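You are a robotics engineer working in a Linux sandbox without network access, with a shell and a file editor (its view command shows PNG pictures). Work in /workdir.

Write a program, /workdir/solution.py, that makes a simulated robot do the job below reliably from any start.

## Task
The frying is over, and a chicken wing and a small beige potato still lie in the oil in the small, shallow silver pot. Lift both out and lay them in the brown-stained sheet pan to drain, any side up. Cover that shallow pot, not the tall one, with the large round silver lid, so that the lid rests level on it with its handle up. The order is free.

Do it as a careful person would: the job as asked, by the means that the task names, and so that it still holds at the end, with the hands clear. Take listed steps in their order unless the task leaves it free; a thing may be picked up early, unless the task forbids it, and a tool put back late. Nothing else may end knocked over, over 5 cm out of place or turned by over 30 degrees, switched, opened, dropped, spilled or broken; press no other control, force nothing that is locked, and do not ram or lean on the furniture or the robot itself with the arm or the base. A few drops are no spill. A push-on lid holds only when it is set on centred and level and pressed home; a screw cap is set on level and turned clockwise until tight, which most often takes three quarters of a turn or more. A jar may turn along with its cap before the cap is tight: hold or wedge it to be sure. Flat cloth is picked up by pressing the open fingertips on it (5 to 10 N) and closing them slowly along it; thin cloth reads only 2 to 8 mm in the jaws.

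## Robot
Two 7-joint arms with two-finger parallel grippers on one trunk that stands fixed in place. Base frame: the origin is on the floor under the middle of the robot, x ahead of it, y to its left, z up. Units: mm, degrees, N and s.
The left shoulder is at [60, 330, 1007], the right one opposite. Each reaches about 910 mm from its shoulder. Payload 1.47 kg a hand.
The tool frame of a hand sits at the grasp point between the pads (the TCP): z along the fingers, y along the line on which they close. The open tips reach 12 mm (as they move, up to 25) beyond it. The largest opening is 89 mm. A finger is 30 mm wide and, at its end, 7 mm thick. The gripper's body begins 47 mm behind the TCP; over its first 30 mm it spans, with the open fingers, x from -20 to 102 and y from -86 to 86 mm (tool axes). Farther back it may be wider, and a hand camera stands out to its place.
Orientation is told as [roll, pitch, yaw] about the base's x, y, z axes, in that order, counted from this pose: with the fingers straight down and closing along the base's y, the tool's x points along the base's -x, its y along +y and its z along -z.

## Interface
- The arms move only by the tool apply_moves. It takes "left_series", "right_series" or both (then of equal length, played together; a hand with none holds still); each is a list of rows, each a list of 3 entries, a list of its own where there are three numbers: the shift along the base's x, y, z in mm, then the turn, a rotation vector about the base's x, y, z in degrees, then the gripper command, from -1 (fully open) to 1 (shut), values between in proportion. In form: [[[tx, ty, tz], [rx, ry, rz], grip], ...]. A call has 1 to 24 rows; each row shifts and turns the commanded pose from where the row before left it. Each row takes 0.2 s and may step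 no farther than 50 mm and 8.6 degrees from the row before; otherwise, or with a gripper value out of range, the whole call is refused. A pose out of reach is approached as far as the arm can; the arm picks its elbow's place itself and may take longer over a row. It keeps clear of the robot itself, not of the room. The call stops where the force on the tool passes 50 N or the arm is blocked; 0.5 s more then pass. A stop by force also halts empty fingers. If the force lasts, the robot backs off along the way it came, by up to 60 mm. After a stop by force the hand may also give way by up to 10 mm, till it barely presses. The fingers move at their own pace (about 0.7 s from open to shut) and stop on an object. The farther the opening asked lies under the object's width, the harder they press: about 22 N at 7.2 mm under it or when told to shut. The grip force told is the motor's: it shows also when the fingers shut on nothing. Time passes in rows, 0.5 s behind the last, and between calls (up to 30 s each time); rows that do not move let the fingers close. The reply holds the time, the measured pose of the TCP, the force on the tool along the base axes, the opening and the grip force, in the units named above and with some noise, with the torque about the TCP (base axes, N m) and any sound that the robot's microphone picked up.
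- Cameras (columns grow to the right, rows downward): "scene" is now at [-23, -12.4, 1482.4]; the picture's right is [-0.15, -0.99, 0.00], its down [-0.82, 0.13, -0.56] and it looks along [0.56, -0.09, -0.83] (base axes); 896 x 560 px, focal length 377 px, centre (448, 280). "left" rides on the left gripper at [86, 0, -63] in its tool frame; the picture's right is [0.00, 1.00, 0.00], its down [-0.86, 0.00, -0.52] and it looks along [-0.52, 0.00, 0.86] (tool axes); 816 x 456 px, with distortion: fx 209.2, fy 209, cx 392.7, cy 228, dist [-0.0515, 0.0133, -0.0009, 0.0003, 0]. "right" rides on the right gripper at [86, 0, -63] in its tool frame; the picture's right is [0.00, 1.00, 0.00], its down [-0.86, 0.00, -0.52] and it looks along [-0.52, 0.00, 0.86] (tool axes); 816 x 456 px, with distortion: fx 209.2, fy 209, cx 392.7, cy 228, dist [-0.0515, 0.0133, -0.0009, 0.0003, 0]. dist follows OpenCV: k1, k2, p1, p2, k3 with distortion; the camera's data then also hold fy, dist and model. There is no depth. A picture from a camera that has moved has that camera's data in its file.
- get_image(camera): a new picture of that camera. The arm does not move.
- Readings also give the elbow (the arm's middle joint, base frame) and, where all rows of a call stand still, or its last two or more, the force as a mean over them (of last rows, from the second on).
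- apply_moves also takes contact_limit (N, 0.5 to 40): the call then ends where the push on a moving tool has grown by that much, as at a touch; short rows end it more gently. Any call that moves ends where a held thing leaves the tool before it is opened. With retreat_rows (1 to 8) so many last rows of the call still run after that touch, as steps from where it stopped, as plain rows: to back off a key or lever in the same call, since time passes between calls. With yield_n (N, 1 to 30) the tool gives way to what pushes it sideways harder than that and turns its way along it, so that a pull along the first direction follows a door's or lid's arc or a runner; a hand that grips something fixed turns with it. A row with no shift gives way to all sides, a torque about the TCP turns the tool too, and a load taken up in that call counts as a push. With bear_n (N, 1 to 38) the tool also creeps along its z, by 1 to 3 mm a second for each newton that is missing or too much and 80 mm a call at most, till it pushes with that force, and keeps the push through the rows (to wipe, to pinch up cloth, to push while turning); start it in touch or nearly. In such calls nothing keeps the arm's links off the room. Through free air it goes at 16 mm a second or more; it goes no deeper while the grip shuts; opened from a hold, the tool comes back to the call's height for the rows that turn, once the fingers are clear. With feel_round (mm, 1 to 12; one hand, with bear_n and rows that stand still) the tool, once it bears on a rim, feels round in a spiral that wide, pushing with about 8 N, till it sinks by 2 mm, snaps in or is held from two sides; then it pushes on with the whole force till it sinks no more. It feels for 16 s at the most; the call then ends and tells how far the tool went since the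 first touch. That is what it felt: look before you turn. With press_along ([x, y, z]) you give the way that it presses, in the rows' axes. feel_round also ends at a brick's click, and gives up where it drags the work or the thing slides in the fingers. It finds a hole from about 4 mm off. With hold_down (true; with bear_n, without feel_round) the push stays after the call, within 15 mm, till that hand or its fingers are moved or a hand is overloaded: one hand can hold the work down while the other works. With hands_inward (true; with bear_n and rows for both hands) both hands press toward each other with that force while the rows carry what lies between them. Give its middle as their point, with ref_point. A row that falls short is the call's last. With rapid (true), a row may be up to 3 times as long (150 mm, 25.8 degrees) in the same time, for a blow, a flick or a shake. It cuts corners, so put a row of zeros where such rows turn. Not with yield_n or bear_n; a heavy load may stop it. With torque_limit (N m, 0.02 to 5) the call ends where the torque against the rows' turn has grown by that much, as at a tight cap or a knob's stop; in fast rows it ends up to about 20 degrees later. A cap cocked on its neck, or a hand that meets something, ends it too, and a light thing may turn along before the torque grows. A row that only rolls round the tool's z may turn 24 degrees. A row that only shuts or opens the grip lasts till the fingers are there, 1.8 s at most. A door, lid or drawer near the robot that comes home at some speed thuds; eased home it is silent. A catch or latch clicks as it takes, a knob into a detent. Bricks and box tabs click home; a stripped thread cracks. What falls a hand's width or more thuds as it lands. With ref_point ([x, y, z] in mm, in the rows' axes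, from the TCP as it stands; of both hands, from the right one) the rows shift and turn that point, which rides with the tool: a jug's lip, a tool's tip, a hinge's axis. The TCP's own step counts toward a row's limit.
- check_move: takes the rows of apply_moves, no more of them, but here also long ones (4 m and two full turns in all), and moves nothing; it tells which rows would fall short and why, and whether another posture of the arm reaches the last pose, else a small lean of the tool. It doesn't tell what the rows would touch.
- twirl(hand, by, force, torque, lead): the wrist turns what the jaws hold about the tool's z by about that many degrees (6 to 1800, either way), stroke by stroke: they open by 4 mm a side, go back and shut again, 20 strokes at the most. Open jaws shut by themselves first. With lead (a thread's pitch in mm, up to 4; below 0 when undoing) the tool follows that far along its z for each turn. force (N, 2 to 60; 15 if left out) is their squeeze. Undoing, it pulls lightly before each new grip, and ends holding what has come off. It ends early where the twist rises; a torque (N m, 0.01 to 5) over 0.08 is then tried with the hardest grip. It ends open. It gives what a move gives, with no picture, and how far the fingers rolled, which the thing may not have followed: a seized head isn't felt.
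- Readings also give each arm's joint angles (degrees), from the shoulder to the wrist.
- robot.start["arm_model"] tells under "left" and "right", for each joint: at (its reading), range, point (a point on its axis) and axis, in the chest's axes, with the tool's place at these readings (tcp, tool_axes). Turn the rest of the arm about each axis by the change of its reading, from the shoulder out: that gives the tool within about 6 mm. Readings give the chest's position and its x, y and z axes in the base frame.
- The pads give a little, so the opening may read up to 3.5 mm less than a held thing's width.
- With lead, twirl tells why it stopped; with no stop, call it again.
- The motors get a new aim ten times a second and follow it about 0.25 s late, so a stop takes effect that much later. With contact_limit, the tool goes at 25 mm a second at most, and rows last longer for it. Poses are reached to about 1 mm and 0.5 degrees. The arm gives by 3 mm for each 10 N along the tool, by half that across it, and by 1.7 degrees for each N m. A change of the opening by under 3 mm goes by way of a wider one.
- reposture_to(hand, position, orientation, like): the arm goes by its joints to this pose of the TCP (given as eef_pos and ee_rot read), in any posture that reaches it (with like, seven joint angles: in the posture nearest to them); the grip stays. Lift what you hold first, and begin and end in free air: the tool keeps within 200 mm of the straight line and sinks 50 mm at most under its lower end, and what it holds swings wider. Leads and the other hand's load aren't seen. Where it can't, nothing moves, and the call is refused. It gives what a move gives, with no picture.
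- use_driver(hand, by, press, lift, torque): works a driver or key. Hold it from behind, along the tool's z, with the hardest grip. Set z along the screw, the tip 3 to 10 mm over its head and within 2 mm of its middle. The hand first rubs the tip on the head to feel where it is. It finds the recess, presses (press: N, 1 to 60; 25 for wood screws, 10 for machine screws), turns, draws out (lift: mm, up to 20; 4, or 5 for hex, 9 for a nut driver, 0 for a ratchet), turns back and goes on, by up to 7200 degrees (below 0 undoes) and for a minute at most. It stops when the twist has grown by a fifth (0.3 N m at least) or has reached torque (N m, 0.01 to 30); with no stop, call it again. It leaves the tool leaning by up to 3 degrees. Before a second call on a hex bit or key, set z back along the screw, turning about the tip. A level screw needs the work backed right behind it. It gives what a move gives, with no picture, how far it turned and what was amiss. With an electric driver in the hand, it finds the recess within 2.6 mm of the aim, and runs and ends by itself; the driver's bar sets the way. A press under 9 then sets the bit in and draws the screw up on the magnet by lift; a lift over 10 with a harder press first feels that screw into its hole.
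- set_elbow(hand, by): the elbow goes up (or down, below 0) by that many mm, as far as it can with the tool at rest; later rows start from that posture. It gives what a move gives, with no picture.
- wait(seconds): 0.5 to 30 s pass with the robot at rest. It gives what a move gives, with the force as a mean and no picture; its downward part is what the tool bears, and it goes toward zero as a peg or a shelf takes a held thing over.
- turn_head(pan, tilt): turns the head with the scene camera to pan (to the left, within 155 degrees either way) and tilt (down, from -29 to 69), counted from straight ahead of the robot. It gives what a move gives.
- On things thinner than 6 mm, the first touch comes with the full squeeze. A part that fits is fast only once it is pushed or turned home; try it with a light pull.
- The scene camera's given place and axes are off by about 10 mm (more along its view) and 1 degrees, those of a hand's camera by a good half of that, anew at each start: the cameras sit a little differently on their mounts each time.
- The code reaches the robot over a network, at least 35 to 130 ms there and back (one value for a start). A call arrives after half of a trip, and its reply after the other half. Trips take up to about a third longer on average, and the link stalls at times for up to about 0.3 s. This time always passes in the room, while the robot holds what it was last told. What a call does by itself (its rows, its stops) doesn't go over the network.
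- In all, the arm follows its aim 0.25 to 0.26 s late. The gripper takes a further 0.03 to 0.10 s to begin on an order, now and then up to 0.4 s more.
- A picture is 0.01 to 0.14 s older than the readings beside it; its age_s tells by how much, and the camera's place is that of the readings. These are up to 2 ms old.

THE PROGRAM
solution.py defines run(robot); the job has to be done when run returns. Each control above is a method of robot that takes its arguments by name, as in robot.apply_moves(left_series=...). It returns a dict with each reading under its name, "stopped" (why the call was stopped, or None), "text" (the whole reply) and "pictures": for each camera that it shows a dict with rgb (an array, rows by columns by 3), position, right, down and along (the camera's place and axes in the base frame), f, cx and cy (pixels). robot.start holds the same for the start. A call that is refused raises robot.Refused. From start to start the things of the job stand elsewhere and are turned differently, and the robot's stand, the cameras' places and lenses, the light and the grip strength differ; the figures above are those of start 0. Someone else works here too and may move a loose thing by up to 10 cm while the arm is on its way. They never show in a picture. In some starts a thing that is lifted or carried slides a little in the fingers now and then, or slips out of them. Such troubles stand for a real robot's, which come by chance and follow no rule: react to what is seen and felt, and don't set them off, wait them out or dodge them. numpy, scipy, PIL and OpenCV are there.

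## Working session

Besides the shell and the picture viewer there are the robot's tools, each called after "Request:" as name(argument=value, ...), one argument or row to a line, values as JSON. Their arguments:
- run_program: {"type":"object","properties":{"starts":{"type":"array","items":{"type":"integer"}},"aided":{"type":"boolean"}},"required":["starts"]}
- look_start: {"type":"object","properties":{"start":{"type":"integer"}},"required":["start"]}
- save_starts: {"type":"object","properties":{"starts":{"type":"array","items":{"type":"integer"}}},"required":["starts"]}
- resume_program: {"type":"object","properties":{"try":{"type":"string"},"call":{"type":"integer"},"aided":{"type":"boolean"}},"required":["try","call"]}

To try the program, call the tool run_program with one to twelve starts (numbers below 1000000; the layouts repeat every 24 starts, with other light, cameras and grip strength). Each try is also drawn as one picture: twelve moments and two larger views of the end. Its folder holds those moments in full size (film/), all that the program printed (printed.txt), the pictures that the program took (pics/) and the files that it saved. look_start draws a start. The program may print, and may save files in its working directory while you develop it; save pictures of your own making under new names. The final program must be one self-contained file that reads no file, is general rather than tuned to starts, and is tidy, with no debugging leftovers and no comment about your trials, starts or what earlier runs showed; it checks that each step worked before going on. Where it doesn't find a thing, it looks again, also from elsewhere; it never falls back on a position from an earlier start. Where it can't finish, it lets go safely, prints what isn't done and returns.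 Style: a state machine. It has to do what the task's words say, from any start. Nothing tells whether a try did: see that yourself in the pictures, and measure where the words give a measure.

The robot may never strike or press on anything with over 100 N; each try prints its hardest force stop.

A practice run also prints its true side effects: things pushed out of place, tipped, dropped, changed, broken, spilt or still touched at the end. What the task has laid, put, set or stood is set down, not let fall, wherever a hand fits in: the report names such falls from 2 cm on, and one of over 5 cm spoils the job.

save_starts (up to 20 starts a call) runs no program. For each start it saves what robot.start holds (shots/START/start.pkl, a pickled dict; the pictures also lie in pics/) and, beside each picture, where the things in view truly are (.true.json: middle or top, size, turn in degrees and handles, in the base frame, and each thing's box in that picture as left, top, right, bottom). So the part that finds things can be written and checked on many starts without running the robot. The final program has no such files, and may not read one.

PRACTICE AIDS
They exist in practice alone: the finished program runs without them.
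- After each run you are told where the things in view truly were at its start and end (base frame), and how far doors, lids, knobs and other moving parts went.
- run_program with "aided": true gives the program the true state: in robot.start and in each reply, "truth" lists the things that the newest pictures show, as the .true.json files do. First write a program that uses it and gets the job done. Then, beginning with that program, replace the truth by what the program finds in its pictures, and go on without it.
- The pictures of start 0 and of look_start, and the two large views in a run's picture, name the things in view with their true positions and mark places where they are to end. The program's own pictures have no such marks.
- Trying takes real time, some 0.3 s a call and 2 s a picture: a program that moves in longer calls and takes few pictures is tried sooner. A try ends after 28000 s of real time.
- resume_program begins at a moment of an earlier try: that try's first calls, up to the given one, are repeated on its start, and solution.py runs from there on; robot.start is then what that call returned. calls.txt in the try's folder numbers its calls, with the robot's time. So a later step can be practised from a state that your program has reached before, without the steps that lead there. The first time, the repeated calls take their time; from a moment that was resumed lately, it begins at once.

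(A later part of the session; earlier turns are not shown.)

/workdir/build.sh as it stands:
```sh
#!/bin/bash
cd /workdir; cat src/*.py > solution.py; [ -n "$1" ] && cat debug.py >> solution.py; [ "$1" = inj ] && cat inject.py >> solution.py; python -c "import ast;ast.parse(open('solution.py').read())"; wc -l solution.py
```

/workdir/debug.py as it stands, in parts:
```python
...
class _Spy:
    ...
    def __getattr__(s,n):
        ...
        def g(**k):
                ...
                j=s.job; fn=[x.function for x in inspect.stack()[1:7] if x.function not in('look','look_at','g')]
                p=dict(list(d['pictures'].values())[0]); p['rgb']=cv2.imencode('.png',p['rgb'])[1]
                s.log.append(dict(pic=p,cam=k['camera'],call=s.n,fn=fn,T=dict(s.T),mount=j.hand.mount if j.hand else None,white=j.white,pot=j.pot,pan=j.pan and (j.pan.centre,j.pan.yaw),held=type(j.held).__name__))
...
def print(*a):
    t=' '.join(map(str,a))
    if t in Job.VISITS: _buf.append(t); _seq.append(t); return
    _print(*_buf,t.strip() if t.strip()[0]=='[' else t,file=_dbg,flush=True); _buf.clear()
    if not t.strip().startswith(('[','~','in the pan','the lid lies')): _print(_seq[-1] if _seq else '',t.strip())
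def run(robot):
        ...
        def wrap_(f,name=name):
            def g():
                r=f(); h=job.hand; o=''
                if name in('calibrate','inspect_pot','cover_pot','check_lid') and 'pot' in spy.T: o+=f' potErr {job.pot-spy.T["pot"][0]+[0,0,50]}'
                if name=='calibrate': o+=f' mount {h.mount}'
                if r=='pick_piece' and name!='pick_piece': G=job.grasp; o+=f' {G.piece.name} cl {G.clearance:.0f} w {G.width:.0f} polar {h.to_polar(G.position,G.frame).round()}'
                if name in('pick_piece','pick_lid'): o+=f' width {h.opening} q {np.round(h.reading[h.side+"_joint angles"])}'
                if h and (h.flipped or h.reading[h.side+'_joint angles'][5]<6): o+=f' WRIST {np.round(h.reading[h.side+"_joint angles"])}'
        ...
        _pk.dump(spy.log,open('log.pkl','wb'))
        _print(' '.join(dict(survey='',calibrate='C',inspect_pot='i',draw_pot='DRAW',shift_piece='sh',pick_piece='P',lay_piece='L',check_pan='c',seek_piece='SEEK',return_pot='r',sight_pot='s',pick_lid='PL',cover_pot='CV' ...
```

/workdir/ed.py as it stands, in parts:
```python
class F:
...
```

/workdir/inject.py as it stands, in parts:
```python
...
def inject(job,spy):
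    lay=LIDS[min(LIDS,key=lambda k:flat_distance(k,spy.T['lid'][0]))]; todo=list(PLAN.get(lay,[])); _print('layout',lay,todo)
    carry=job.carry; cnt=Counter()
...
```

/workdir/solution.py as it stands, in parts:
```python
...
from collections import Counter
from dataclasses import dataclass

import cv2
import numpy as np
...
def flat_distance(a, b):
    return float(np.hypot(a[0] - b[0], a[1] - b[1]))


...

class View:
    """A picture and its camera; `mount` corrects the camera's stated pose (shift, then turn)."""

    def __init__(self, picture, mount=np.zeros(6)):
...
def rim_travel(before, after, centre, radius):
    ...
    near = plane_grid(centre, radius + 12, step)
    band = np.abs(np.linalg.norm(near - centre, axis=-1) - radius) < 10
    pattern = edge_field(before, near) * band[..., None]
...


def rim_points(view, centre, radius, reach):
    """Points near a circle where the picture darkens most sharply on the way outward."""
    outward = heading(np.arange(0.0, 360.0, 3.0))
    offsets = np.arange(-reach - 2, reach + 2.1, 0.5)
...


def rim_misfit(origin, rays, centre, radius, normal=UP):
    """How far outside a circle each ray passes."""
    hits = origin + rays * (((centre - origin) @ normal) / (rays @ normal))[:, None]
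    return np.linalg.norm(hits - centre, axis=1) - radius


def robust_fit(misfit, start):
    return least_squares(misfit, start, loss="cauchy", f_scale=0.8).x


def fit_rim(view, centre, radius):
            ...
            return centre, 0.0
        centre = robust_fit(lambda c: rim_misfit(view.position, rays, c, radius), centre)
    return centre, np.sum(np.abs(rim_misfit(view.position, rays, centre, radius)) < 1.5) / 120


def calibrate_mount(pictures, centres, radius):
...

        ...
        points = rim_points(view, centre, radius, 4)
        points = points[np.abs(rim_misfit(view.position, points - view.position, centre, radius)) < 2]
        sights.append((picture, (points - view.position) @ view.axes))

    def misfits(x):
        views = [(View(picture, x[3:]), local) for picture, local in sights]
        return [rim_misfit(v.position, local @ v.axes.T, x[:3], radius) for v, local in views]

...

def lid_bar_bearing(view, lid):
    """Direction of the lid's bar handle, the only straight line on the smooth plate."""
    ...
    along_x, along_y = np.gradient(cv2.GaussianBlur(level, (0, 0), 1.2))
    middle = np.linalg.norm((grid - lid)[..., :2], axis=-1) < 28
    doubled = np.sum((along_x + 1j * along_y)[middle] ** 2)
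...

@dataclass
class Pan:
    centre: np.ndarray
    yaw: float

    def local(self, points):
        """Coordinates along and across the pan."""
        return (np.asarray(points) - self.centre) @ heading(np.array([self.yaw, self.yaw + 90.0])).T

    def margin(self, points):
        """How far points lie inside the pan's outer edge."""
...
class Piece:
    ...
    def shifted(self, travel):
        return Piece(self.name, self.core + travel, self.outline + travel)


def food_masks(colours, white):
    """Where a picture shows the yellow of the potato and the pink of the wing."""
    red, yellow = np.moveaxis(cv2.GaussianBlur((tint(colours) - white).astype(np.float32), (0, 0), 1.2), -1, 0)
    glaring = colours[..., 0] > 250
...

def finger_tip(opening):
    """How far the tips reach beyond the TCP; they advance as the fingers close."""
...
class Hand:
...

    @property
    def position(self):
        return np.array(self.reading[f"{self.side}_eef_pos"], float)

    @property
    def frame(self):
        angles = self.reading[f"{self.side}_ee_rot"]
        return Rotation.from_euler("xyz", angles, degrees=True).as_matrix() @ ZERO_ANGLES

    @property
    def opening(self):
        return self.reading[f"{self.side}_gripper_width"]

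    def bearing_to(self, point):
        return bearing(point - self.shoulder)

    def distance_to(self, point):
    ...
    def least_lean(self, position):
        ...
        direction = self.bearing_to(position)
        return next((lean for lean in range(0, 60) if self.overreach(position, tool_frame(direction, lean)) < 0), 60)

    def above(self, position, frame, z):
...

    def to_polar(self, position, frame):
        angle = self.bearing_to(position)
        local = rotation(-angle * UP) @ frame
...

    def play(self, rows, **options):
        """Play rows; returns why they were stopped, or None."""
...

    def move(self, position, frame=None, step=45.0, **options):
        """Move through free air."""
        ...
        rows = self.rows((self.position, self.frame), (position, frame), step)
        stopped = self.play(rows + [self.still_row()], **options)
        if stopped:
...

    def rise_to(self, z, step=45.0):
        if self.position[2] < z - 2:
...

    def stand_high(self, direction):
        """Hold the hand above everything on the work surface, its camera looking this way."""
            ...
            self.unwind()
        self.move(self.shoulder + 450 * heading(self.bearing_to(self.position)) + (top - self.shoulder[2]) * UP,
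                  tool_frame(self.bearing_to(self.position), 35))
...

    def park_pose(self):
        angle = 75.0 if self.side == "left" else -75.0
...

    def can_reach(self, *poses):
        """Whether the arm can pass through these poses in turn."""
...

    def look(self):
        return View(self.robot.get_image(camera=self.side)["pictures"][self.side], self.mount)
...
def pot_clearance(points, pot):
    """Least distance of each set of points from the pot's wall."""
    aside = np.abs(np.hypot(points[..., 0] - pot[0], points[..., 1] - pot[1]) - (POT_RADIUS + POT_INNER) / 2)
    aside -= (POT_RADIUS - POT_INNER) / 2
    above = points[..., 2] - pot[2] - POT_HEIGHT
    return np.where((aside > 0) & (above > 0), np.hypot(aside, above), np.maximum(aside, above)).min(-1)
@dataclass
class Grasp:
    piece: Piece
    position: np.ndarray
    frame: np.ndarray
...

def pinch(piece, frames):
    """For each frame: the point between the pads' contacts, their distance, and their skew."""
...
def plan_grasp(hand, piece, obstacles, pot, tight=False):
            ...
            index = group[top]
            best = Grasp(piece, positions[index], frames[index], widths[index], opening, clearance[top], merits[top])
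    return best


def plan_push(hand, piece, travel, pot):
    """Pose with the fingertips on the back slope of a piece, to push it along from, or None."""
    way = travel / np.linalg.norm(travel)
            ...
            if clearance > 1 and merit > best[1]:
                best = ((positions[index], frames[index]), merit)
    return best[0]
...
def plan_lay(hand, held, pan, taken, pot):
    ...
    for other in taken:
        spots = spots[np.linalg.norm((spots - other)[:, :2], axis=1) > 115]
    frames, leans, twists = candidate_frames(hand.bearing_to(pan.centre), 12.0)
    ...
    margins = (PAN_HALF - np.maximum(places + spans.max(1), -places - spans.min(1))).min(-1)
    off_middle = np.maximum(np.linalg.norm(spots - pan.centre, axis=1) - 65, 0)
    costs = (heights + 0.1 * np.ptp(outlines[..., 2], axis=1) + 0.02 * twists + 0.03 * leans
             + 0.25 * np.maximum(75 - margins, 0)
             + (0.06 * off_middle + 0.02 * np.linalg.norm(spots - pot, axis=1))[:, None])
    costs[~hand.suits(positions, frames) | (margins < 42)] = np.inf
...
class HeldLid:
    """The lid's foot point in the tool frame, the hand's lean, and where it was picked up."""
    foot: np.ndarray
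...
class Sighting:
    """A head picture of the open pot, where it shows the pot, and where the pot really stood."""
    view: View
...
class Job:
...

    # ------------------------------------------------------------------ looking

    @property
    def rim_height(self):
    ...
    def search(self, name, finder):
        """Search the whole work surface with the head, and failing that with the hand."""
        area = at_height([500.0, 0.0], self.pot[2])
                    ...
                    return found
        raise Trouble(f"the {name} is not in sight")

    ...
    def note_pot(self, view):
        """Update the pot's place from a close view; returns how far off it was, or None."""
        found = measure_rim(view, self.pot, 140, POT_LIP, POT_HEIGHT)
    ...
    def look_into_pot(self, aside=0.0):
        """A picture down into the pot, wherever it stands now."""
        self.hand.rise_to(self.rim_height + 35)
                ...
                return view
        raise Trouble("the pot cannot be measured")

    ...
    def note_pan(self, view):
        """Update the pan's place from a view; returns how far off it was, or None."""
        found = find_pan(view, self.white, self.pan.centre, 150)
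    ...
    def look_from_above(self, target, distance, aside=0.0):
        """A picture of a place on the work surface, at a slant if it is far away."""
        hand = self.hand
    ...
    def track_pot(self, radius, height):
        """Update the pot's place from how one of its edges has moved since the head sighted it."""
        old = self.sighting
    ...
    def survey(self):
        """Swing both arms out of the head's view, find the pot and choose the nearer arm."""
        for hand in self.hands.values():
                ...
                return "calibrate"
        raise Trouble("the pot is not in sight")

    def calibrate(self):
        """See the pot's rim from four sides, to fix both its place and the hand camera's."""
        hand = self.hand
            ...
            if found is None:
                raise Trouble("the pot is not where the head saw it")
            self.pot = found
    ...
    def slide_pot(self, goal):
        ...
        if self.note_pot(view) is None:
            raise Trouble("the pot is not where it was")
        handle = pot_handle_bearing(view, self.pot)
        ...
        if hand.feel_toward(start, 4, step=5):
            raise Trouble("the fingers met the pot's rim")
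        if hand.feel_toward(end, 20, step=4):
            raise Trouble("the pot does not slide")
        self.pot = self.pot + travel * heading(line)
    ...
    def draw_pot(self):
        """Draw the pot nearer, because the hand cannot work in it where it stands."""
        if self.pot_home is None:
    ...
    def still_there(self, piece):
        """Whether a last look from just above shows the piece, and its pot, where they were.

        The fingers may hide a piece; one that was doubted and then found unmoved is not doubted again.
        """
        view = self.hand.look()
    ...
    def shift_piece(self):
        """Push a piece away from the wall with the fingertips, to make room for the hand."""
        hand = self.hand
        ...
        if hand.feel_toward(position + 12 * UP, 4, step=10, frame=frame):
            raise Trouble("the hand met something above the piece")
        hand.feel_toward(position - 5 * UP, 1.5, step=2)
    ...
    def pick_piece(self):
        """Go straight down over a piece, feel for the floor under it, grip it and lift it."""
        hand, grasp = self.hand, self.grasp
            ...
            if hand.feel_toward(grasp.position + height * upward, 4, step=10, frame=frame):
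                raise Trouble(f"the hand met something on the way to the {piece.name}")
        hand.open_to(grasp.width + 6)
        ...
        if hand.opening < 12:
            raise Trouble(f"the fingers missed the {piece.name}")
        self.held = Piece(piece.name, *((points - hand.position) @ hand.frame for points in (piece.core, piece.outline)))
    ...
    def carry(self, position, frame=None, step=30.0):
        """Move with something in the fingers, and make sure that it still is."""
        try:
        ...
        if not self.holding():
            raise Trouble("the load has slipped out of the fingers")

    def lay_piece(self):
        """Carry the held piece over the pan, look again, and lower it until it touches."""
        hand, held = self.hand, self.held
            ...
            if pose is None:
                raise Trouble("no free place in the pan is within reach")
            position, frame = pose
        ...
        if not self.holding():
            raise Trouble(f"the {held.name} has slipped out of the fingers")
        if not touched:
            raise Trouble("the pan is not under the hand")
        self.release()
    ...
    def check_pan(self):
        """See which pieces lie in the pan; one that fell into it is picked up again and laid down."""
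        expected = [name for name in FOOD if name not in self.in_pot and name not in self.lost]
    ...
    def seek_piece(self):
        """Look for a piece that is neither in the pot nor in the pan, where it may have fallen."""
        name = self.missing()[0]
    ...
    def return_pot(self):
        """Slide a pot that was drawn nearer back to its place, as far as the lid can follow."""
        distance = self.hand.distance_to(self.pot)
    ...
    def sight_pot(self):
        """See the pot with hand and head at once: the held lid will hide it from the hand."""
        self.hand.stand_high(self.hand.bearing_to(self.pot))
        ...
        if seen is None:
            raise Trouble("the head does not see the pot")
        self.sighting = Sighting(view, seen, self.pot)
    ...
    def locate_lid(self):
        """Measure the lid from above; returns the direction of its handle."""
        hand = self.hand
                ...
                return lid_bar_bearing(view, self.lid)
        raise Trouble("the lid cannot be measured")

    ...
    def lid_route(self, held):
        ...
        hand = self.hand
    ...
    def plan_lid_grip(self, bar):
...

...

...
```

```bash
cd /workdir && cp -r src src_before_tidy && cat > src/f_job.py <<'EOF'
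# ---------------------------------------------------------------------------- the workplace

FOOD = ("potato", "wing")
NEAREST_TO_DRAW, FARTHEST_TO_EMPTY, FARTHEST_TO_COVER = 695.0, 812.0, 868.0


@dataclass
class HeldLid:
    """The lid's foot point in the tool frame, the hand's lean, and where it was picked up."""
    foot: np.ndarray
    direction: float
    lean: float
    origin: np.ndarray


@dataclass
class Sighting:
    """A head picture of the open pot, where it shows the pot, and where the pot really stood."""
    view: View
    seen: np.ndarray
    pot: np.ndarray


class Workplace:
    """What is known about the things, and the looks and moves that the states have in common."""

    def __init__(self, robot):
        self.robot = robot
        self.hand = self.white = None
        self.pot = self.pan = self.lid = None
        self.in_pot, self.in_pan = {}, {}
        self.lost = set()
        self.held = self.last_held_at = None
        self.sighting = self.doubted = None

    @property
    def rim_height(self):
        return self.pot[2] + POT_HEIGHT

    @property
    def missing(self):
        return [name for name in FOOD if name not in self.in_pan and name not in self.lost]

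    @property
    def lid_is_near_pot(self):
        return flat_distance(self.lid, self.pot) < 250

    # ------------------------------------------------------------------ searching

    def head_view(self):
        return View(self.robot.get_image(camera="scene")["pictures"]["scene"])

    def head_views(self):
        """Head pictures: as it stands, then turned to either side, then straight ahead."""
        yield self.head_view()
        for pan in (-35.0, 35.0, 0.0):
            self.robot.turn_head(pan=pan, tilt=50.0)
            yield self.head_view()

    def high_views(self):
        """Pictures from the empty hand, high above the work, starting at the pot and going round."""
        if self.held:
            return
        for aside in (0.0, 45.0, -45.0):
            self.hand.stand_high(self.hand.bearing_to(self.pot) + aside)
            yield self.hand.look()
        self.stand_over_pot()

    def stand_over_pot(self):
        self.hand.stand_high(self.hand.bearing_to(self.pot))

    def search(self, name, finder):
        """Search the whole work surface with the head, and failing that with the hand."""
        middle = at_height([500.0, 0.0], self.pot[2])
        for view in chain(self.head_views(), self.high_views()):
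            found = finder(view, middle, 850)
            if found is not None:
                return found
        raise Trouble(f"the {name} is not in sight")

    def search_pot(self):
        heights = self.pot[2] + NEAR_HEIGHTS
        found = self.search("pot", lambda view, *area: find_pot(view, *area, heights))
        self.pot = at_height(found, self.pot[2])

    def search_pan(self):
        self.pan = self.search("pan", lambda view, *area: find_pan(view, white_point([view.picture]), *area))

    # ------------------------------------------------------------------ looking closely

    def note_pot(self, view):
        """Update the pot's place from a close view; returns how far off it was, or None."""
        found = measure_rim(view, self.pot, 140, POT_LIP, POT_HEIGHT)
        if found is None or abs(found[2] - self.pot[2]) > 12:
            return None
        moved, self.pot = flat_distance(found, self.pot), at_height(found, self.pot[2])
        return moved

    def note_pan(self, view):
        """Update the pan's place from a view; returns how far off it was, or None."""
        found = find_pan(view, self.white, self.pan.centre, 150)
        if found is None:
            return None
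        travel, self.pan = found.centre - self.pan.centre, found
        self.in_pan = {name: piece.shifted(travel) for name, piece in self.in_pan.items()}
        return np.linalg.norm(travel)

    def look_into_pot(self, aside):
        """A picture down into the pot, wherever it stands now."""
        self.hand.rise_to(self.rim_height + 35)
        for _ in range(4):
            view = self.hand.look_at(self.pot + POT_HEIGHT * UP, 142 + abs(aside), 34 + 0.25 * abs(aside), aside)
            moved = self.note_pot(view)
            if moved is None:
                self.stand_over_pot()
                self.search_pot()
            elif moved < 25:
                return view
        raise Trouble("the pot cannot be measured")

    def look_from_above(self, target, distance, aside=0.0):
        """A picture of a place on the work surface, at a slant if it is far away."""
        hand = self.hand
        hand.rise_to(self.rim_height + 50)
        lean = np.interp(hand.distance_to(target), [400, 700, 950], [18, 31, 42])
        return hand.look_at(target, distance, lean, aside, aside)

    def food_in_pot(self, view):
        pieces = find_food(view, self.white, self.pot + POT_FLOOR * UP, POT_RADIUS,
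                           lambda points: flat_distance(points, self.pot) < POT_INNER + 4)
        return {name: piece for name, piece in pieces.items() if name not in self.lost}

    def food_in_pan(self, view):
        return find_food(view, self.white, self.pan.centre + PAN_FLOOR * UP, 280,
                         lambda points: self.pan.margin(points) > 8)

    def food_near(self, name, place, half, distance):
        """Look for a piece on the work surface round a place."""
        place = at_height(place, self.pot[2])
        pieces = find_food(self.look_from_above(place, distance), self.white, place, half,
                           lambda points: flat_distance(points, self.pot) > POT_RADIUS)
        return pieces.get(name)

    def still_there(self, piece):
        """Whether a last look from just above shows the piece, and its pot, where they were.

        The fingers may hide a piece; one that was doubted and then found unmoved is not doubted again.
        """
        view = self.hand.look()
        found_unmoved = self.doubted is not None and flat_distance(self.doubted, piece.core) < 9
        pot_moved = piece.name in self.in_pot and (self.note_pot(view) or 0) > 6
        seen = find_food(view, self.white, piece.core - FOOD_RADIUS * UP, 90,
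                         lambda points: flat_distance(points, piece.core) < 90).get(piece.name)
        seen_in_place = seen is not None and flat_distance(seen.core, piece.core) < 9
        there = not pot_moved and (seen_in_place or found_unmoved)
        self.doubted = None if there else piece.core
        return there

    def head_on_pot(self, pot):
        self.robot.turn_head(pan=0.5 * bearing(pot), tilt=52.0)
        return self.head_view()

    def track_pot(self, radius, height):
        """Update the pot's place from how one of its edges has moved since the head sighted it."""
        old = self.sighting
        travel = rim_travel(old.view, self.head_on_pot(old.pot), old.seen + height * UP, radius)
        if travel is not None:
            self.pot = old.pot + travel

    def locate_lid(self):
        """Measure the lid from above; returns the direction of its handle."""
        hand = self.hand
        for _ in range(4):
            if self.lid is None:
                self.lid = self.search("lid", find_lid)
            hand.rise_to(self.rim_height + 90)
            lean = np.interp(hand.distance_to(self.lid), [350, 800], [8, 33])
            view = hand.look_at(self.lid, 290, lean, ahead=0.1)
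            before, self.lid = self.lid, measure_lid(view, self.lid)
            if self.lid is not None and flat_distance(before, self.lid) < 45:
                return lid_bar_bearing(view, self.lid)
        raise Trouble("the lid cannot be measured")

    # ------------------------------------------------------------------ choosing

    def grasp_in_pot(self, room, tight):
        """The grasp in the pot with the most room, or None if that is too little."""
        pieces = self.in_pot.values()
        grasps = [plan_grasp(self.hand, piece, [p.outline for p in pieces if p is not piece], self.pot, tight)
                  for piece in pieces]
        grasps = [grasp for grasp in grasps if grasp and grasp.clearance > room]
        return max(grasps, key=lambda grasp: grasp.clearance, default=None)

    def grasp_outside(self, piece):
        """The grasp of a piece outside the pot, or None."""
        obstacles = [self.pan.wall()] + [other.outline for other in self.in_pan.values() if other is not piece]
        grasp = plan_grasp(self.hand, piece, obstacles, self.pot)
        return grasp if grasp and grasp.clearance > 6 else None

    def push_in_pot(self):
        """A push that makes room round a piece, or None."""
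        for piece in sorted(self.in_pot.values(), key=lambda piece: flat_distance(piece.core, self.pot)):
            travel = plan_shift(self.hand, piece, self.pot)
            if travel is not None and np.linalg.norm(travel) > 6:
                push = plan_push(self.hand, piece, travel, self.pot)
                if push:
                    return push
        return None

    def lid_route(self, held):
        """Poses of the hand with the lid: low and short of the pot, over the pot, and on it."""
        hand = self.hand
        radial = hand.bearing_to(self.pot)
        short = self.pot - 360 * heading(radial) + 45 * UP
        aside = np.copysign(65, wrap(held.direction - hand.bearing_to(held.origin)))
        sideways, outward = tool_frame(radial + aside, held.lean), tool_frame(radial, held.lean)
        on_pot = self.pot + POT_HEIGHT * UP - outward @ held.foot
        on_pot -= np.clip(hand.overreach(on_pot, outward), 0, 20) * heading(radial)
        return (short - sideways @ held.foot, sideways), (on_pot + 30 * UP, outward), (on_pot, outward)

    def grip_on_lid(self, bar):
        """A grip that leans along the bar by as much as reaching the pot takes, and gets there."""
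        hand = self.hand
        radial = hand.bearing_to(self.lid)
        handles = [at_height(place, self.rim_height + LID_BAR) for place in (self.pot, self.lid)]
        options = []
        for spare in (10, -10):
            lean = max(hand.least_lean(place + spare * heading(hand.bearing_to(place))) for place in handles)
            for direction in (bar, bar + 180):
                position, frame = plan_lid_grip(self.lid, direction, lean)
                held = HeldLid((self.lid - position) @ frame, direction, lean, self.lid)
                rank = (hand.excess_lean(position, frame) > 3, spare < 0, abs(wrap(direction - radial)))
                options.append((rank, position, frame, held))
        for _, position, frame, held in sorted(options, key=lambda option: option[0]):
            route = self.lid_route(held)[1 if self.lid_is_near_pot else 0:]
            if hand.can_reach(hand.above(position, frame, position[2] + 90), (position, frame),
                              (position + 30 * UP, frame), *route):
                return position, frame, held
        raise Trouble("no grip on the lid's handle reaches the pot")

    # ------------------------------------------------------------------ handling

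    def carry(self, position, frame=None, step=30.0):
        """Move with something in the fingers, and make sure that it still is."""
        try:
            self.hand.move(position, frame, step)
        finally:
            self.last_held_at = self.hand.position
        if not self.hand.holding:
            raise Trouble("the load has slipped out of the fingers")

    def release(self):
        """Open gently and draw the fingers up."""
        hand = self.hand
        hand.open_to(hand.opening + 12)
        hand.open_to(hand.opening + 14)
        self.held, self.last_held_at = None, hand.position
        hand.move(hand.position + 45 * upward_along_pads(hand.frame), step=12)

    def put_back_lid(self):
        """Set the held lid down where it was picked up."""
        hand, held = self.hand, self.held
        frame = tool_frame(held.direction, held.lean)
        position = held.origin - frame @ held.foot
        self.carry(at_height(position, max(hand.position[2], position[2] + 30)), frame, step=22)
        hand.feel_toward(position - 15 * UP, 4.5, step=4)
        self.lid = held.origin
        self.release()

    def slide_pot(self, goal):
        """Straddle the near rim, clear of the handles, and slide the pot to this distance."""
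        hand = self.hand
        view = self.look_from_above(self.pot + POT_HEIGHT * UP, 220)
        if self.note_pot(view) is None:
            raise Trouble("the pot is not where it was")
        handle = pot_handle_bearing(view, self.pot)
        radial = hand.bearing_to(self.pot)
        lines = [radial + aside for aside in sorted(np.arange(-40.0, 41.0), key=abs)]
        line = next(line for line in lines if abs(wrap(2 * (line - handle))) > 2 * 35)
        travel = (goal - hand.distance_to(self.pot)) / np.cos(np.radians(line - radial))
        opening, slack = 28.0, 9.0 * np.sign(travel)
        start = self.pot + (POT_HEIGHT - 10) * UP - (POT_RADIUS - 3) * heading(line)
        end = start + (travel + slack) * heading(line)
        lean = hand.least_lean(max(start, end, key=hand.distance_to) + 15 * UP)
        frame = tool_frame(line, lean, line + 90)
        to_tcp = frame[:, 2] * (10 / -frame[2, 2] - finger_tip(opening))
        start, end = start + to_tcp, end + to_tcp
        hand.open_to(opening)
        hand.move(start - 50 * frame[:, 2], frame)
        if hand.feel_toward(start, 4, step=5):
            raise Trouble("the fingers met the pot's rim")
        if hand.feel_toward(end, 20, step=4):
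            raise Trouble("the pot does not slide")
        self.pot = self.pot + travel * heading(line)
        hand.move(hand.position - slack * heading(line), step=5)
        hand.move(hand.position - 55 * frame[:, 2], step=12)


# ---------------------------------------------------------------------------- the state machine

class Job(Workplace):
    """Each state is a method that returns the name of the next state.

    survey > calibrate > inspect_pot > pick_piece > lay_piece > check_pan > inspect_pot > ...
    ... > return_pot > sight_pot > pick_lid > cover_pot > check_lid > check_pan > finish

    draw_pot and shift_piece make room for the hand, seek_piece looks for a fallen piece,
    and any step that fails leads to recover.
    """

    MOST_VISITS = {"survey": 3, "calibrate": 4, "inspect_pot": 40, "draw_pot": 8, "shift_piece": 12,
                   "pick_piece": 16, "lay_piece": 16, "check_pan": 24, "seek_piece": 8, "return_pot": 8,
                   "sight_pot": 10, "pick_lid": 10, "cover_pot": 10, "check_lid": 10, "recover": 20}
    MOST_REPEATS_OF_A_TROUBLE = 5

    def __init__(self, robot):
        super().__init__(robot)
        self.hands = [Hand(robot, side) for side in ("left", "right")]
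        self.grasp = self.push = None
        self.pot_home = self.pot_goal = None
        self.fallen = set()
        self.lid_moved = self.covered = False

    def run(self):
        state, visits, troubles = "survey", Counter(), Counter()
        while state != "finish":
            visits[state] += 1
            if visits[state] > self.MOST_VISITS[state]:
                print(f"{state}: given up after too many attempts")
                break
            try:
                state = getattr(self, state)()
            except (Trouble, self.robot.Refused) as trouble:
                print(f"{state}: {trouble}")
                troubles[str(trouble)] += 1
                state = "recover" if troubles[str(trouble)] < self.MOST_REPEATS_OF_A_TROUBLE else "finish"
        self.finish()

    # ------------------------------------------------------------------ getting ready

    def survey(self):
        """Swing both arms out of the head's view, find the pot and choose the nearer arm."""
        for hand in self.hands:
            hand.unwind()
        for view in self.head_views():
            self.pot = find_pot(view, np.array([600.0, 0.0, 0.0]), 900, WORK_HEIGHTS)
            if self.pot is not None:
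                self.hand = min(self.hands, key=lambda hand: hand.distance_to(self.pot))
                return "calibrate"
        raise Trouble("the pot is not in sight")

    def calibrate(self):
        """See the pot's rim from four sides, to fix both its place and the hand camera's."""
        self.stand_over_pot()
        pictures, centres = [], []
        for sight in ((230, 33, 0, 60), (230, 46, -45, 0), (230, 46, 45, 0), (190, 32, 0, 0)):
            view = self.hand.look_at(self.pot + POT_HEIGHT * UP, *sight)
            found = find_pot_rim(view, self.pot)
            if found is None:
                raise Trouble("the pot is not where the head saw it")
            self.pot = found
            pictures.append(view.picture)
            centres.append(found + POT_HEIGHT * UP)
        mount, rim, share = calibrate_mount(pictures, centres, POT_LIP)
        if share < 0.6 or np.linalg.norm(mount[:3]) > 30 or np.linalg.norm(mount[3:]) > 3:
            print("calibrate: the views of the pot disagree")
            return "calibrate"
        self.hand.mount, self.white, self.pot = mount, white_point(pictures), rim - POT_HEIGHT * UP
        return "inspect_pot"

    # ------------------------------------------------------------------ the food

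    def inspect_pot(self):
        """See what lies in the pot and choose the safest way to get at it."""
        if self.pan is None:
            self.search_pan()
        for aside in (0.0, 40.0, -40.0):
            self.in_pot = self.food_in_pot(self.look_into_pot(aside))
            if self.in_pot or not self.missing:
                break
        for name in self.in_pot:
            self.in_pan.pop(name, None)
        if not self.in_pot:
            return "seek_piece" if self.missing else "return_pot"
        distance = self.hand.distance_to(self.pot)
        if distance > FARTHEST_TO_EMPTY:
            self.pot_goal = FARTHEST_TO_EMPTY - 35
            return "draw_pot"
        self.grasp = self.grasp_in_pot(ROOM, tight=False)
        if self.grasp:
            return "pick_piece"
        self.push = self.push_in_pot()
        if self.push:
            return "shift_piece"
        can_draw = distance > NEAREST_TO_DRAW + 20
        self.grasp = self.grasp_in_pot(4.0 if can_draw else -1.0, tight=True)
        if self.grasp:
            return "pick_piece"
        if can_draw:
            self.pot_goal = max(distance - 45, NEAREST_TO_DRAW)
            return "draw_pot"
        print("inspect_pot: the hand cannot get at the food")
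        self.lost.update(self.in_pot)
        return "return_pot"

    def draw_pot(self):
        """Draw the pot nearer, because the hand cannot work in it where it stands."""
        if self.pot_home is None:
            self.pot_home = min(self.hand.distance_to(self.pot), FARTHEST_TO_COVER - 12)
        self.slide_pot(self.pot_goal)
        return "inspect_pot"

    def shift_piece(self):
        """Push a piece away from the wall with the fingertips, to make room for the hand."""
        hand, push = self.hand, self.push
        hand.move(*hand.above(push.position, push.frame, self.rim_height + 35))
        if not self.still_there(push.piece):
            return "inspect_pot"
        hand.open_to(PUSH_OPENING)
        if hand.feel_toward(push.position + 12 * UP, 4, step=10, frame=push.frame):
            raise Trouble("the hand met something above the piece")
        hand.feel_toward(push.position - 5 * UP, 1.5, step=2)
        hand.feel_toward(hand.position + push.travel * (1 + 3 / np.linalg.norm(push.travel)), 10, step=4)
        hand.rise_to(self.rim_height + 35, step=25)
        return "inspect_pot"

    def pick_piece(self):
        """Go straight down over a piece, feel for the floor under it, grip it and lift it."""
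        hand, grasp = self.hand, self.grasp
        piece, frame = grasp.piece, grasp.frame
        hand.open_to(grasp.opening)
        hand.move(*hand.above(grasp.position, frame, self.rim_height + 35))
        if not self.still_there(piece):
            return "inspect_pot" if piece.name in self.in_pot else "check_pan"
        upward = upward_along_pads(frame)
        for height in (30, 6):
            if hand.feel_toward(grasp.position + height * upward, 4, step=10, frame=frame):
                raise Trouble(f"the hand met something on the way to the {piece.name}")
        hand.open_to(grasp.width + 6)
        if hand.feel_toward(grasp.position - 5 * upward, 3, step=2):
            hand.move(hand.position + 2 * UP)
        hand.open_to(0)
        if hand.opening < 12:
            raise Trouble(f"the fingers missed the {piece.name}")
        self.held = piece.seen_from(hand.position, hand.frame)
        self.in_pot.pop(piece.name, None)
        self.in_pan.pop(piece.name, None)
        self.carry(hand.position + 25 * UP, step=8)
        self.carry(*hand.above(hand.position, hand.frame, self.rim_height + 75), step=20)
        return "lay_piece"

    def lay_piece(self):
        """Carry the held piece over the pan, look again, and lower it until it touches."""
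        hand, held = self.hand, self.held
        for _ in range(4):
            pose = plan_lay(hand, held, self.pan, [piece.core for piece in self.in_pan.values()], self.pot)
            if pose is None:
                raise Trouble("no free place in the pan is within reach")
            position, frame = pose
            self.carry(*hand.above(position, frame, self.rim_height + 75))
            moved = self.note_pan(hand.look())
            if moved is None:
                self.search_pan()
            elif moved < 20:
                break
        self.carry(*hand.above(position, frame, position[2] + 65), step=20)
        touched = (hand.feel_toward(position + 12 * UP, 3, step=10, frame=frame)
                   or hand.feel_toward(position - 20 * UP, 2, step=2))
        if not hand.holding:
            raise Trouble(f"the {held.name} has slipped out of the fingers")
        if not touched:
            raise Trouble("the pan is not under the hand")
        self.release()
        self.fallen.discard(held.name)
        return "check_pan"

    def check_pan(self):
        """See which pieces lie in the pan; one that fell into it is picked up again and laid down."""
        expected = [name for name in FOOD if name not in self.in_pot and name not in self.lost]
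        self.in_pan = {}
        for aside in (0.0, 20.0, -20.0):
            view = self.look_from_above(self.pan.centre, 350, aside)
            if self.note_pan(view) is None:
                self.search_pan()
                continue
            self.in_pan.update(self.food_in_pan(view))
            if all(name in self.in_pan for name in expected):
                break
        for name in sorted(self.fallen.intersection(self.in_pan)):
            self.grasp = self.grasp_outside(self.in_pan[name])
            if self.grasp:
                return "pick_piece"
        if not self.covered:
            return "inspect_pot"
        return "seek_piece" if self.missing else "finish"

    def seek_piece(self):
        """Look for a piece that is neither in the pot nor in the pan, where it may have fallen."""
        name = self.missing[0]
        places = [self.last_held_at, (self.pot + self.pan.centre) / 2, self.pot, self.pan.centre]
        for place in (place for place in places if place is not None):
            glimpse = self.food_near(name, place, 330, 350)
            piece = glimpse and self.food_near(name, glimpse.core, 110, 260)
            if not piece:
                continue
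            if self.pan.margin(piece.core) > 12:
                self.in_pan[name] = piece
                return "check_pan"
            self.grasp = self.grasp_outside(piece)
            if self.grasp:
                return "pick_piece"
        print(f"seek_piece: the {name} is out of sight or reach")
        self.lost.add(name)
        return "check_pan"

    def return_pot(self):
        """Slide a pot that was drawn nearer back to its place, as far as the lid can follow."""
        distance = self.hand.distance_to(self.pot)
        goal = min(distance, FARTHEST_TO_COVER) if self.pot_home is None else self.pot_home
        if abs(goal - distance) < 12:
            self.pot_home = None
            return "sight_pot"
        self.slide_pot(min(goal, FARTHEST_TO_COVER - 12))
        return "inspect_pot"

    # ------------------------------------------------------------------ the lid

    def sight_pot(self):
        """See the pot with hand and head at once: the held lid will hide it from the hand."""
        self.stand_over_pot()
        view = self.head_on_pot(self.pot)
        seen = find_pot(self.hand.look(), self.pot, 150, [self.pot[2]])
        if seen is None or flat_distance(seen, self.pot) > 12:
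            return "inspect_pot"
        seen = find_pot(view, self.pot, 100, self.pot[2] + NEAR_HEIGHTS)
        if seen is None:
            raise Trouble("the head does not see the pot")
        self.sighting = Sighting(view, seen, self.pot)
        return "pick_lid"

    def pick_lid(self):
        """Feel for the lid's plate with the bar between the fingers, grip the bar and lift."""
        hand = self.hand
        position, frame, held = self.grip_on_lid(self.locate_lid())
        hand.open_to(45)
        hand.move(*hand.above(position, frame, position[2] + 90))
        seen = measure_lid(hand.look(), self.lid)
        if seen is not None and flat_distance(seen, self.lid) > 10:
            self.lid = seen
            return "pick_lid"
        if (hand.feel_toward(position + 5 * UP, 4, step=10, frame=frame)
                or not hand.feel_toward(position - 12 * UP, 2.5, step=2)):
            raise Trouble("the lid's plate is not where it was seen")
        hand.move(hand.position + 4.5 * UP)
        hand.open_to(0)
        if not 3 < hand.opening < 15:
            raise Trouble("the fingers missed the lid's handle")
        self.held = held
        self.covered, self.lid_moved = False, True
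        self.carry(hand.position + 30 * UP, step=6)
        return "cover_pot"

    def cover_pot(self):
        """Carry the lid low to short of the pot, look again, then raise it and set it on."""
        hand = self.hand
        if not self.lid_is_near_pot:
            self.carry(*self.lid_route(self.held)[0], step=22)
            self.track_pot(POT_LIP, POT_HEIGHT)
        _, over_pot, (position, frame) = self.lid_route(self.held)
        if hand.overreach(position, frame) > 3:
            self.put_back_lid()
            return "inspect_pot"
        self.carry(at_height(hand.position, over_pot[0][2]), step=20)
        self.carry(*over_pot, step=22)
        touched = (hand.feel_toward(position + 8 * UP, 5, step=5)
                   or hand.feel_toward(position - 15 * UP, 4.5, step=2))
        if not touched or not hand.holding:
            raise Trouble("the lid did not come to rest on the pot")
        self.lid = self.pot + POT_HEIGHT * UP
        self.release()
        return "check_lid"

    def check_lid(self):
        """See that the lid lies level at the height of the pot's rim, with the pot right under it."""
        rim = self.pot + POT_HEIGHT * UP
        self.lid = measure_lid(self.look_from_above(rim, 300), rim)
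        if self.lid is None or abs(self.lid[2] - self.rim_height) > 12:
            print("check_lid: the lid is not on the pot")
            return "pick_lid"
        self.stand_over_pot()
        self.hand.unwind()
        self.track_pot(POT_BASE, 2.0)
        self.stand_over_pot()
        if flat_distance(self.pot, self.lid) > 14:
            print("check_lid: the lid lies off the pot's middle")
            return "pick_lid"
        self.covered = True
        return "check_pan"

    # ------------------------------------------------------------------ trouble and the end

    def recover(self):
        """Back off after a failed step and go on from what the hand and the cameras now tell."""
        hand = self.hand
        if self.white is None:
            return "survey"
        hand.rest()
        if self.held and hand.holding:
            if isinstance(self.held, Piece):
                hand.rise_to(self.rim_height + 75, step=20)
                return "lay_piece"
            hand.move(hand.position + 25 * UP, step=8)
            self.put_back_lid()
            return "sight_pot"
        dropped, self.held = self.held, None
        if hand.shut:
            hand.open_to(max(hand.opening + 15, 45))
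        hand.rise_to(self.rim_height + 60, step=20)
        if isinstance(dropped, Piece):
            self.fallen.add(dropped.name)
        if self.lid_moved and not self.covered:
            return "check_lid"
        return "check_pan" if dropped or self.covered else "inspect_pot"

    def finish(self):
        """Set down whatever is still held, take the hand away and tell what is left undone."""
        hand = self.hand
        try:
            if self.held and hand.holding:
                hand.feel_toward(at_height(hand.position, self.pot[2]), 4, step=4)
                self.release()
            if hand:
                hand.stand_high(hand.bearing_to(hand.position if self.pot is None else self.pot))
        except (Trouble, self.robot.Refused) as trouble:
            print(f"finish: the hand could not be taken clear: {trouble}")
        undone = [f"the {name} is not in the pan" for name in FOOD if name not in self.in_pan]
        if not self.covered:
            undone.append("the pot is not covered")
        print("not done: " + "; ".join(undone) if undone else "done")


def run(robot):
    Job(robot).run()
EOF
cat > /tmp/e.py <<'EOF'
from ed import F
with F('a') as f:
    f.rep("from dataclasses import dataclass\n","from dataclasses import dataclass\nfrom itertools import chain\n")
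    f.rep('''    return float(np.hypot(a[0] - b[0], a[1] - b[1]))''','''    """Distance of points as seen from above."""
    return np.linalg.norm(np.subtract(a, b)[..., :2], axis=-1)''')
with F('b') as f:
    f.rep('''def rim_misfit(origin, rays, centre, radius, normal=UP):
    """How far outside a circle each ray passes."""
    hits = origin + rays * (((centre - origin) @ normal) / (rays @ normal))[:, None]
    return np.linalg.norm(hits - centre, axis=1) - radius


def robust_fit(misfit, start):
    return least_squares(misfit, start, loss="cauchy", f_scale=0.8).x
''','''def rim_misfit(centre, radius, origin, rays):
    """How far outside a level circle each ray passes."""
    hits = origin + rays * ((centre - origin)[2] / rays[:, 2:])
    return flat_distance(hits, centre) - radius
''')
    f.rep('''        centre = robust_fit(lambda c: rim_misfit(view.position, rays, c, radius), centre)
    return centre, np.sum(np.abs(rim_misfit(view.position, rays, centre, radius)) < 1.5) / 120''',
'''        centre = least_squares(rim_misfit, centre, args=(radius, view.position, rays), loss="cauchy", f_scale=0.8).x
    return centre, np.sum(np.abs(rim_misfit(centre, radius, view.position, rays)) < 1.5) / RIM_SAMPLES''')
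    f.rep("rim_misfit(view.position, points - view.position, centre, radius)","rim_misfit(centre, radius, view.position, points - view.position)")
    f.rep("rim_misfit(v.position, local @ v.axes.T, x[:3], radius)","rim_misfit(x[:3], radius, v.position, local @ v.axes.T)")
    f.rep("outward = heading(np.arange(0.0, 360.0, 3.0))","outward = heading(np.linspace(0.0, 360.0, RIM_SAMPLES, endpoint=False))")
    f.rep(" vision\n\nclass View"," vision\n\nRIM_SAMPLES = 120\n\n\nclass View")
    f.rep("np.abs(np.linalg.norm(near - centre, axis=-1) - radius)","np.abs(flat_distance(near, centre) - radius)")
with F('c') as f:
    f.s="# ---------------------------------------------------------------------------- finding the things\n\n"+f.s
    f.rep('''def lid_bar_bearing(''','''def measure_lid(view, foot):
    return measure_rim(view, foot, 150, LID_RADIUS, LID_PLATE)


def lid_bar_bearing(''')
    f.rep("np.linalg.norm((grid - lid)[..., :2], axis=-1) < 28","flat_distance(grid, lid) < 28")
    f.rep('''        return Piece(self.name, self.core + travel, self.outline + travel)
''','''        return Piece(self.name, self.core + travel, self.outline + travel)

    def seen_from(self, position, frame):
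        """The piece in the coordinates of another frame."""
        return Piece(self.name, (self.core - position) @ frame, (self.outline - position) @ frame)
''')
    f.rep('''class Pan:
''','''class Pan:
    """The sheet pan: the middle of its underside and the direction of its long sides."""
''')
with F('d') as f:
    f.rep('''def finger_tip(opening):''','''def upward_along_pads(frame):
    """The way up that keeps between the fingers whatever lies between them."""
    return UP - frame[2, 1] * frame[:, 1]


def finger_tip(opening):''')
    f.rep('''    def bearing_to(self, point):''','''    @property
    def shut(self):
        return self.grip == 1

    @property
    def holding(self):
        return self.shut and self.opening > 2.5

    @property
    def flipped(self):
        angles = self.reading[f"{self.side}_joint angles"]
        return abs(angles[4]) > 110 or angles[5] < -5

    # ------------------------------------------------------------------ reach

    def bearing_to(self, point):''')
    f.rep('''    @property
    def flipped(self):
        angles = self.reading[f"{self.side}_joint angles"]
        return abs(angles[4]) > 110 or angles[5] < -5

    def stand_high''','''    def stand_high''')
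    f.rep('''        return next((lean for lean in range(0, 60) if self.overreach(position, tool_frame(direction, lean)) < 0), 60)
''','''        leans = (lean for lean in range(60) if self.overreach(position, tool_frame(direction, lean)) < 0)
        return next(leans, 60)
''')
    f.rep('''    def to_polar(self, position, frame):
''','''    # ------------------------------------------------------------------ paths

    def to_polar(self, position, frame):
        """A pose as distance, bearing and height from the shoulder, swing of the fingers and twist."""
''')
    f.rep('''    def play(self, rows, **options):''','''    # ------------------------------------------------------------------ moving

    def play(self, rows, **options):''')
    f.rep("def move(self, position, frame=None, step=45.0, **options):","def move(self, position, frame=None, step=45.0):")
    f.rep("self.play(rows + [self.still_row()], **options)","self.play(rows + [self.still_row()])")
    f.rep('''    def rise_to(self''','''    def rest(self):
        """Stand still for a moment, for fresh readings."""
        self.play([self.still_row()] * 3)

    def rise_to(self''')
    f.sub('''        self.move(self.shoulder + 450 * heading(self.bearing_to(self.position))''','''    def park_pose''','''        for angle in (self.bearing_to(self.position), direction):
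            self.move(at_height(self.shoulder + 450 * heading(angle), top), tool_frame(angle, 35))

''')
    i=f.s.index("    def can_reach"); j=f.s.index("    def look(self)")
    block=f.s[i:j]; f.s=f.s[:i]+"    # ------------------------------------------------------------------ looking\n\n"+f.s[j:]
    f.rep("    # ------------------------------------------------------------------ moving\n", block+"    # ------------------------------------------------------------------ moving\n")
with F('e') as f:
    f.rep('''    aside = np.abs(np.hypot(points[..., 0] - pot[0], points[..., 1] - pot[1]) - (POT_RADIUS + POT_INNER) / 2)
    aside -= (POT_RADIUS - POT_INNER) / 2
''','''    aside = np.abs(flat_distance(points, pot) - (POT_RADIUS + POT_INNER) / 2) - (POT_RADIUS - POT_INNER) / 2
''')
    f.rep('''class Grasp:
''','''class Grasp:
    """A pose of the hand round a piece, the piece's width there, and the opening to come with."""
''')
    f.rep('''def pinch(piece''','''@dataclass
class Push:
    """A pose with the fingertips on a piece, and the travel from there."""
    piece: Piece
    position: np.ndarray
    frame: np.ndarray
    travel: np.ndarray


def pinch(piece''')
    f.rep('''            best = Grasp(piece, positions[index], frames[index], widths[index], opening, clearance[top], merits[top])
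''','''            best = Grasp(piece, positions[index], frames[index], widths[index], opening,
                         clearance[top], merits[top])
''')
    f.rep('''"""Pose with the fingertips on the back slope of a piece, to push it along from, or None."""''','''"""The push with the fingertips on the back slope of a piece that best keeps off the pot, or None."""''')
    f.rep("best = ((positions[index], frames[index]), merit)","best = (Push(piece, positions[index], frames[index], travel), merit)")
    f.rep("np.linalg.norm((spots - other)[:, :2], axis=1) > 115","flat_distance(spots, other) > 115")
    f.rep("np.linalg.norm(spots - pan.centre, axis=1) - 65","flat_distance(spots, pan.centre) - 65")
    f.rep("np.linalg.norm(spots - pot, axis=1)","flat_distance(spots, pot)")
    f.s=f.s.rstrip("\n")+'''


def plan_lid_grip(lid, direction, lean):
    """Pose with the lid's bar between the pads and the fingertips just above its plate."""
    frame = tool_frame(direction, lean)
    lowest = 3 + 15 * frame[2, 0]
    depth = (LID_BAR - LID_PLATE - lowest) / -frame[2, 2]
    return lid + LID_BAR * UP - frame[:, 2] * (finger_tip(8.0) - depth), frame


'''
with F('debug.py') as f:
    f.rep("    if t in Job.VISITS: _buf.append(t); _seq.append(t); return\n","")
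    f.rep("_print(_seq[-1] if _seq else '',t.strip())","_print(_seq[-1] if _seq and t.strip()[0]=='!' else '',t.strip())")
    f.rep("Job.VISITS","Job.MOST_VISITS")
    f.rep("                r=f(); h=job.hand; o=''","                _buf.append(name); _seq.append(name); r=f(); h=job.hand; o=''")
EOF
PYTHONPATH=. python /tmp/e.py && ./build.sh && awk 'length>116{print FILENAME": "FNR": "length}' solution.py; python -m pyflakes solution.py 2>&1 | head; grep -n "flat_distance" solution.py | head -60
```

```text
1460 solution.py
python3.13: No module named pyflakes
54:def flat_distance(a, b):
150:    band = np.abs(flat_distance(near, centre) - radius) < 10
174:    return flat_distance(hits, centre) - radius
272:    middle = flat_distance(grid, lid) < 28
469:        return flat_distance(point, self.shoulder)
666:    aside = np.abs(flat_distance(points, pot) - (POT_RADIUS + POT_INNER) / 2) - (POT_RADIUS - POT_INNER) / 2
790:        spots = spots[flat_distance(spots, other) > 115]
799:    off_middle = np.maximum(flat_distance(spots, pan.centre) - 65, 0)
802:             + (0.06 * off_middle + 0.02 * flat_distance(spots, pot))[:, None])
863:        return flat_distance(self.lid, self.pot) < 250
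913:        moved, self.pot = flat_distance(found, self.pot), at_height(found, self.pot[2])
947:                           lambda points: flat_distance(points, self.pot) < POT_INNER + 4)
958:                           lambda points: flat_distance(points, self.pot) > POT_RADIUS)
967:        found_unmoved = self.doubted is not None and flat_distance(self.doubted, piece.core) < 9
970:                         lambda points: flat_distance(points, piece.core) < 90).get(piece.name)
971:        seen_in_place = seen is not None and flat_distance(seen.core, piece.core) < 9
997:            if self.lid is not None and flat_distance(before, self.lid) < 45:
1019:        for piece in sorted(self.in_pot.values(), key=lambda piece: flat_distance(piece.core, self.pot)):
1350:        if seen is None or flat_distance(seen, self.pot) > 12:
1365:        if seen is not None and flat_distance(seen, self.lid) > 10:
1411:        if flat_distance(self.pot, self.lid) > 14:
```

```bash
cd /workdir && sed -i 's/flat_distance(k,spy.T/flat_distance((*k,0),spy.T/' inject.py && ./build.sh inj && python - <<'EOF'
import ast,re
src=''.join(open(f).read() for f in sorted(__import__('glob').glob('src/*.py')))
t=ast.parse(src)
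defs=[n.name for n in ast.walk(t) if isinstance(n,(ast.FunctionDef,ast.ClassDef))]
consts=[x.id for n in t.body if isinstance(n,ast.Assign) for x in ast.walk(n.targets[0]) if isinstance(x,ast.Name)]
for d in defs+consts:
    if len(re.findall(r'\b'+d+r'\b',src))<2: print('unused',d)
# unused locals / undefined names
import builtins,symtable
st=symtable.symtable(src,'s','exec'); G={s.get_name() for s in st.get_symbols()}|set(dir(builtins))
def walk(tb):
    for s in tb.get_symbols():
        if s.is_global() and s.get_name() not in G: print('undefined',tb.get_name(),s.get_name())
    for c in tb.get_children(): walk(c)
walk(st)
for fn in ast.walk(t):
    if isinstance(fn,ast.FunctionDef):
        st_={n.id for n in ast.walk(fn) if isinstance(n,ast.Name) and isinstance(n.ctx,ast.Store)}|{a.arg for a in fn.args.args}
        ld={n.id for n in ast.walk(fn) if isinstance(n,ast.Name) and isinstance(n.ctx,ast.Load)}
        if st_-ld-{'_','self'}: print('unused local',fn.name,st_-ld-{'_','self'})
attrs=set(re.findall(r'self\.(\w+)',src))|set(re.findall(r'hand\.(\w+)',src))
stored={n.attr for n in ast.walk(t) if isinstance(n,ast.Attribute) and isinstance(n.ctx,ast.Store)}
print(attrs-stored-set(defs))
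EOF
```

```text
1548 solution.py
{'name', 'MOST_REPEATS_OF_A_TROUBLE', 'centre', 'outline', 'core', 'MOST_VISITS', 'yaw'}
```

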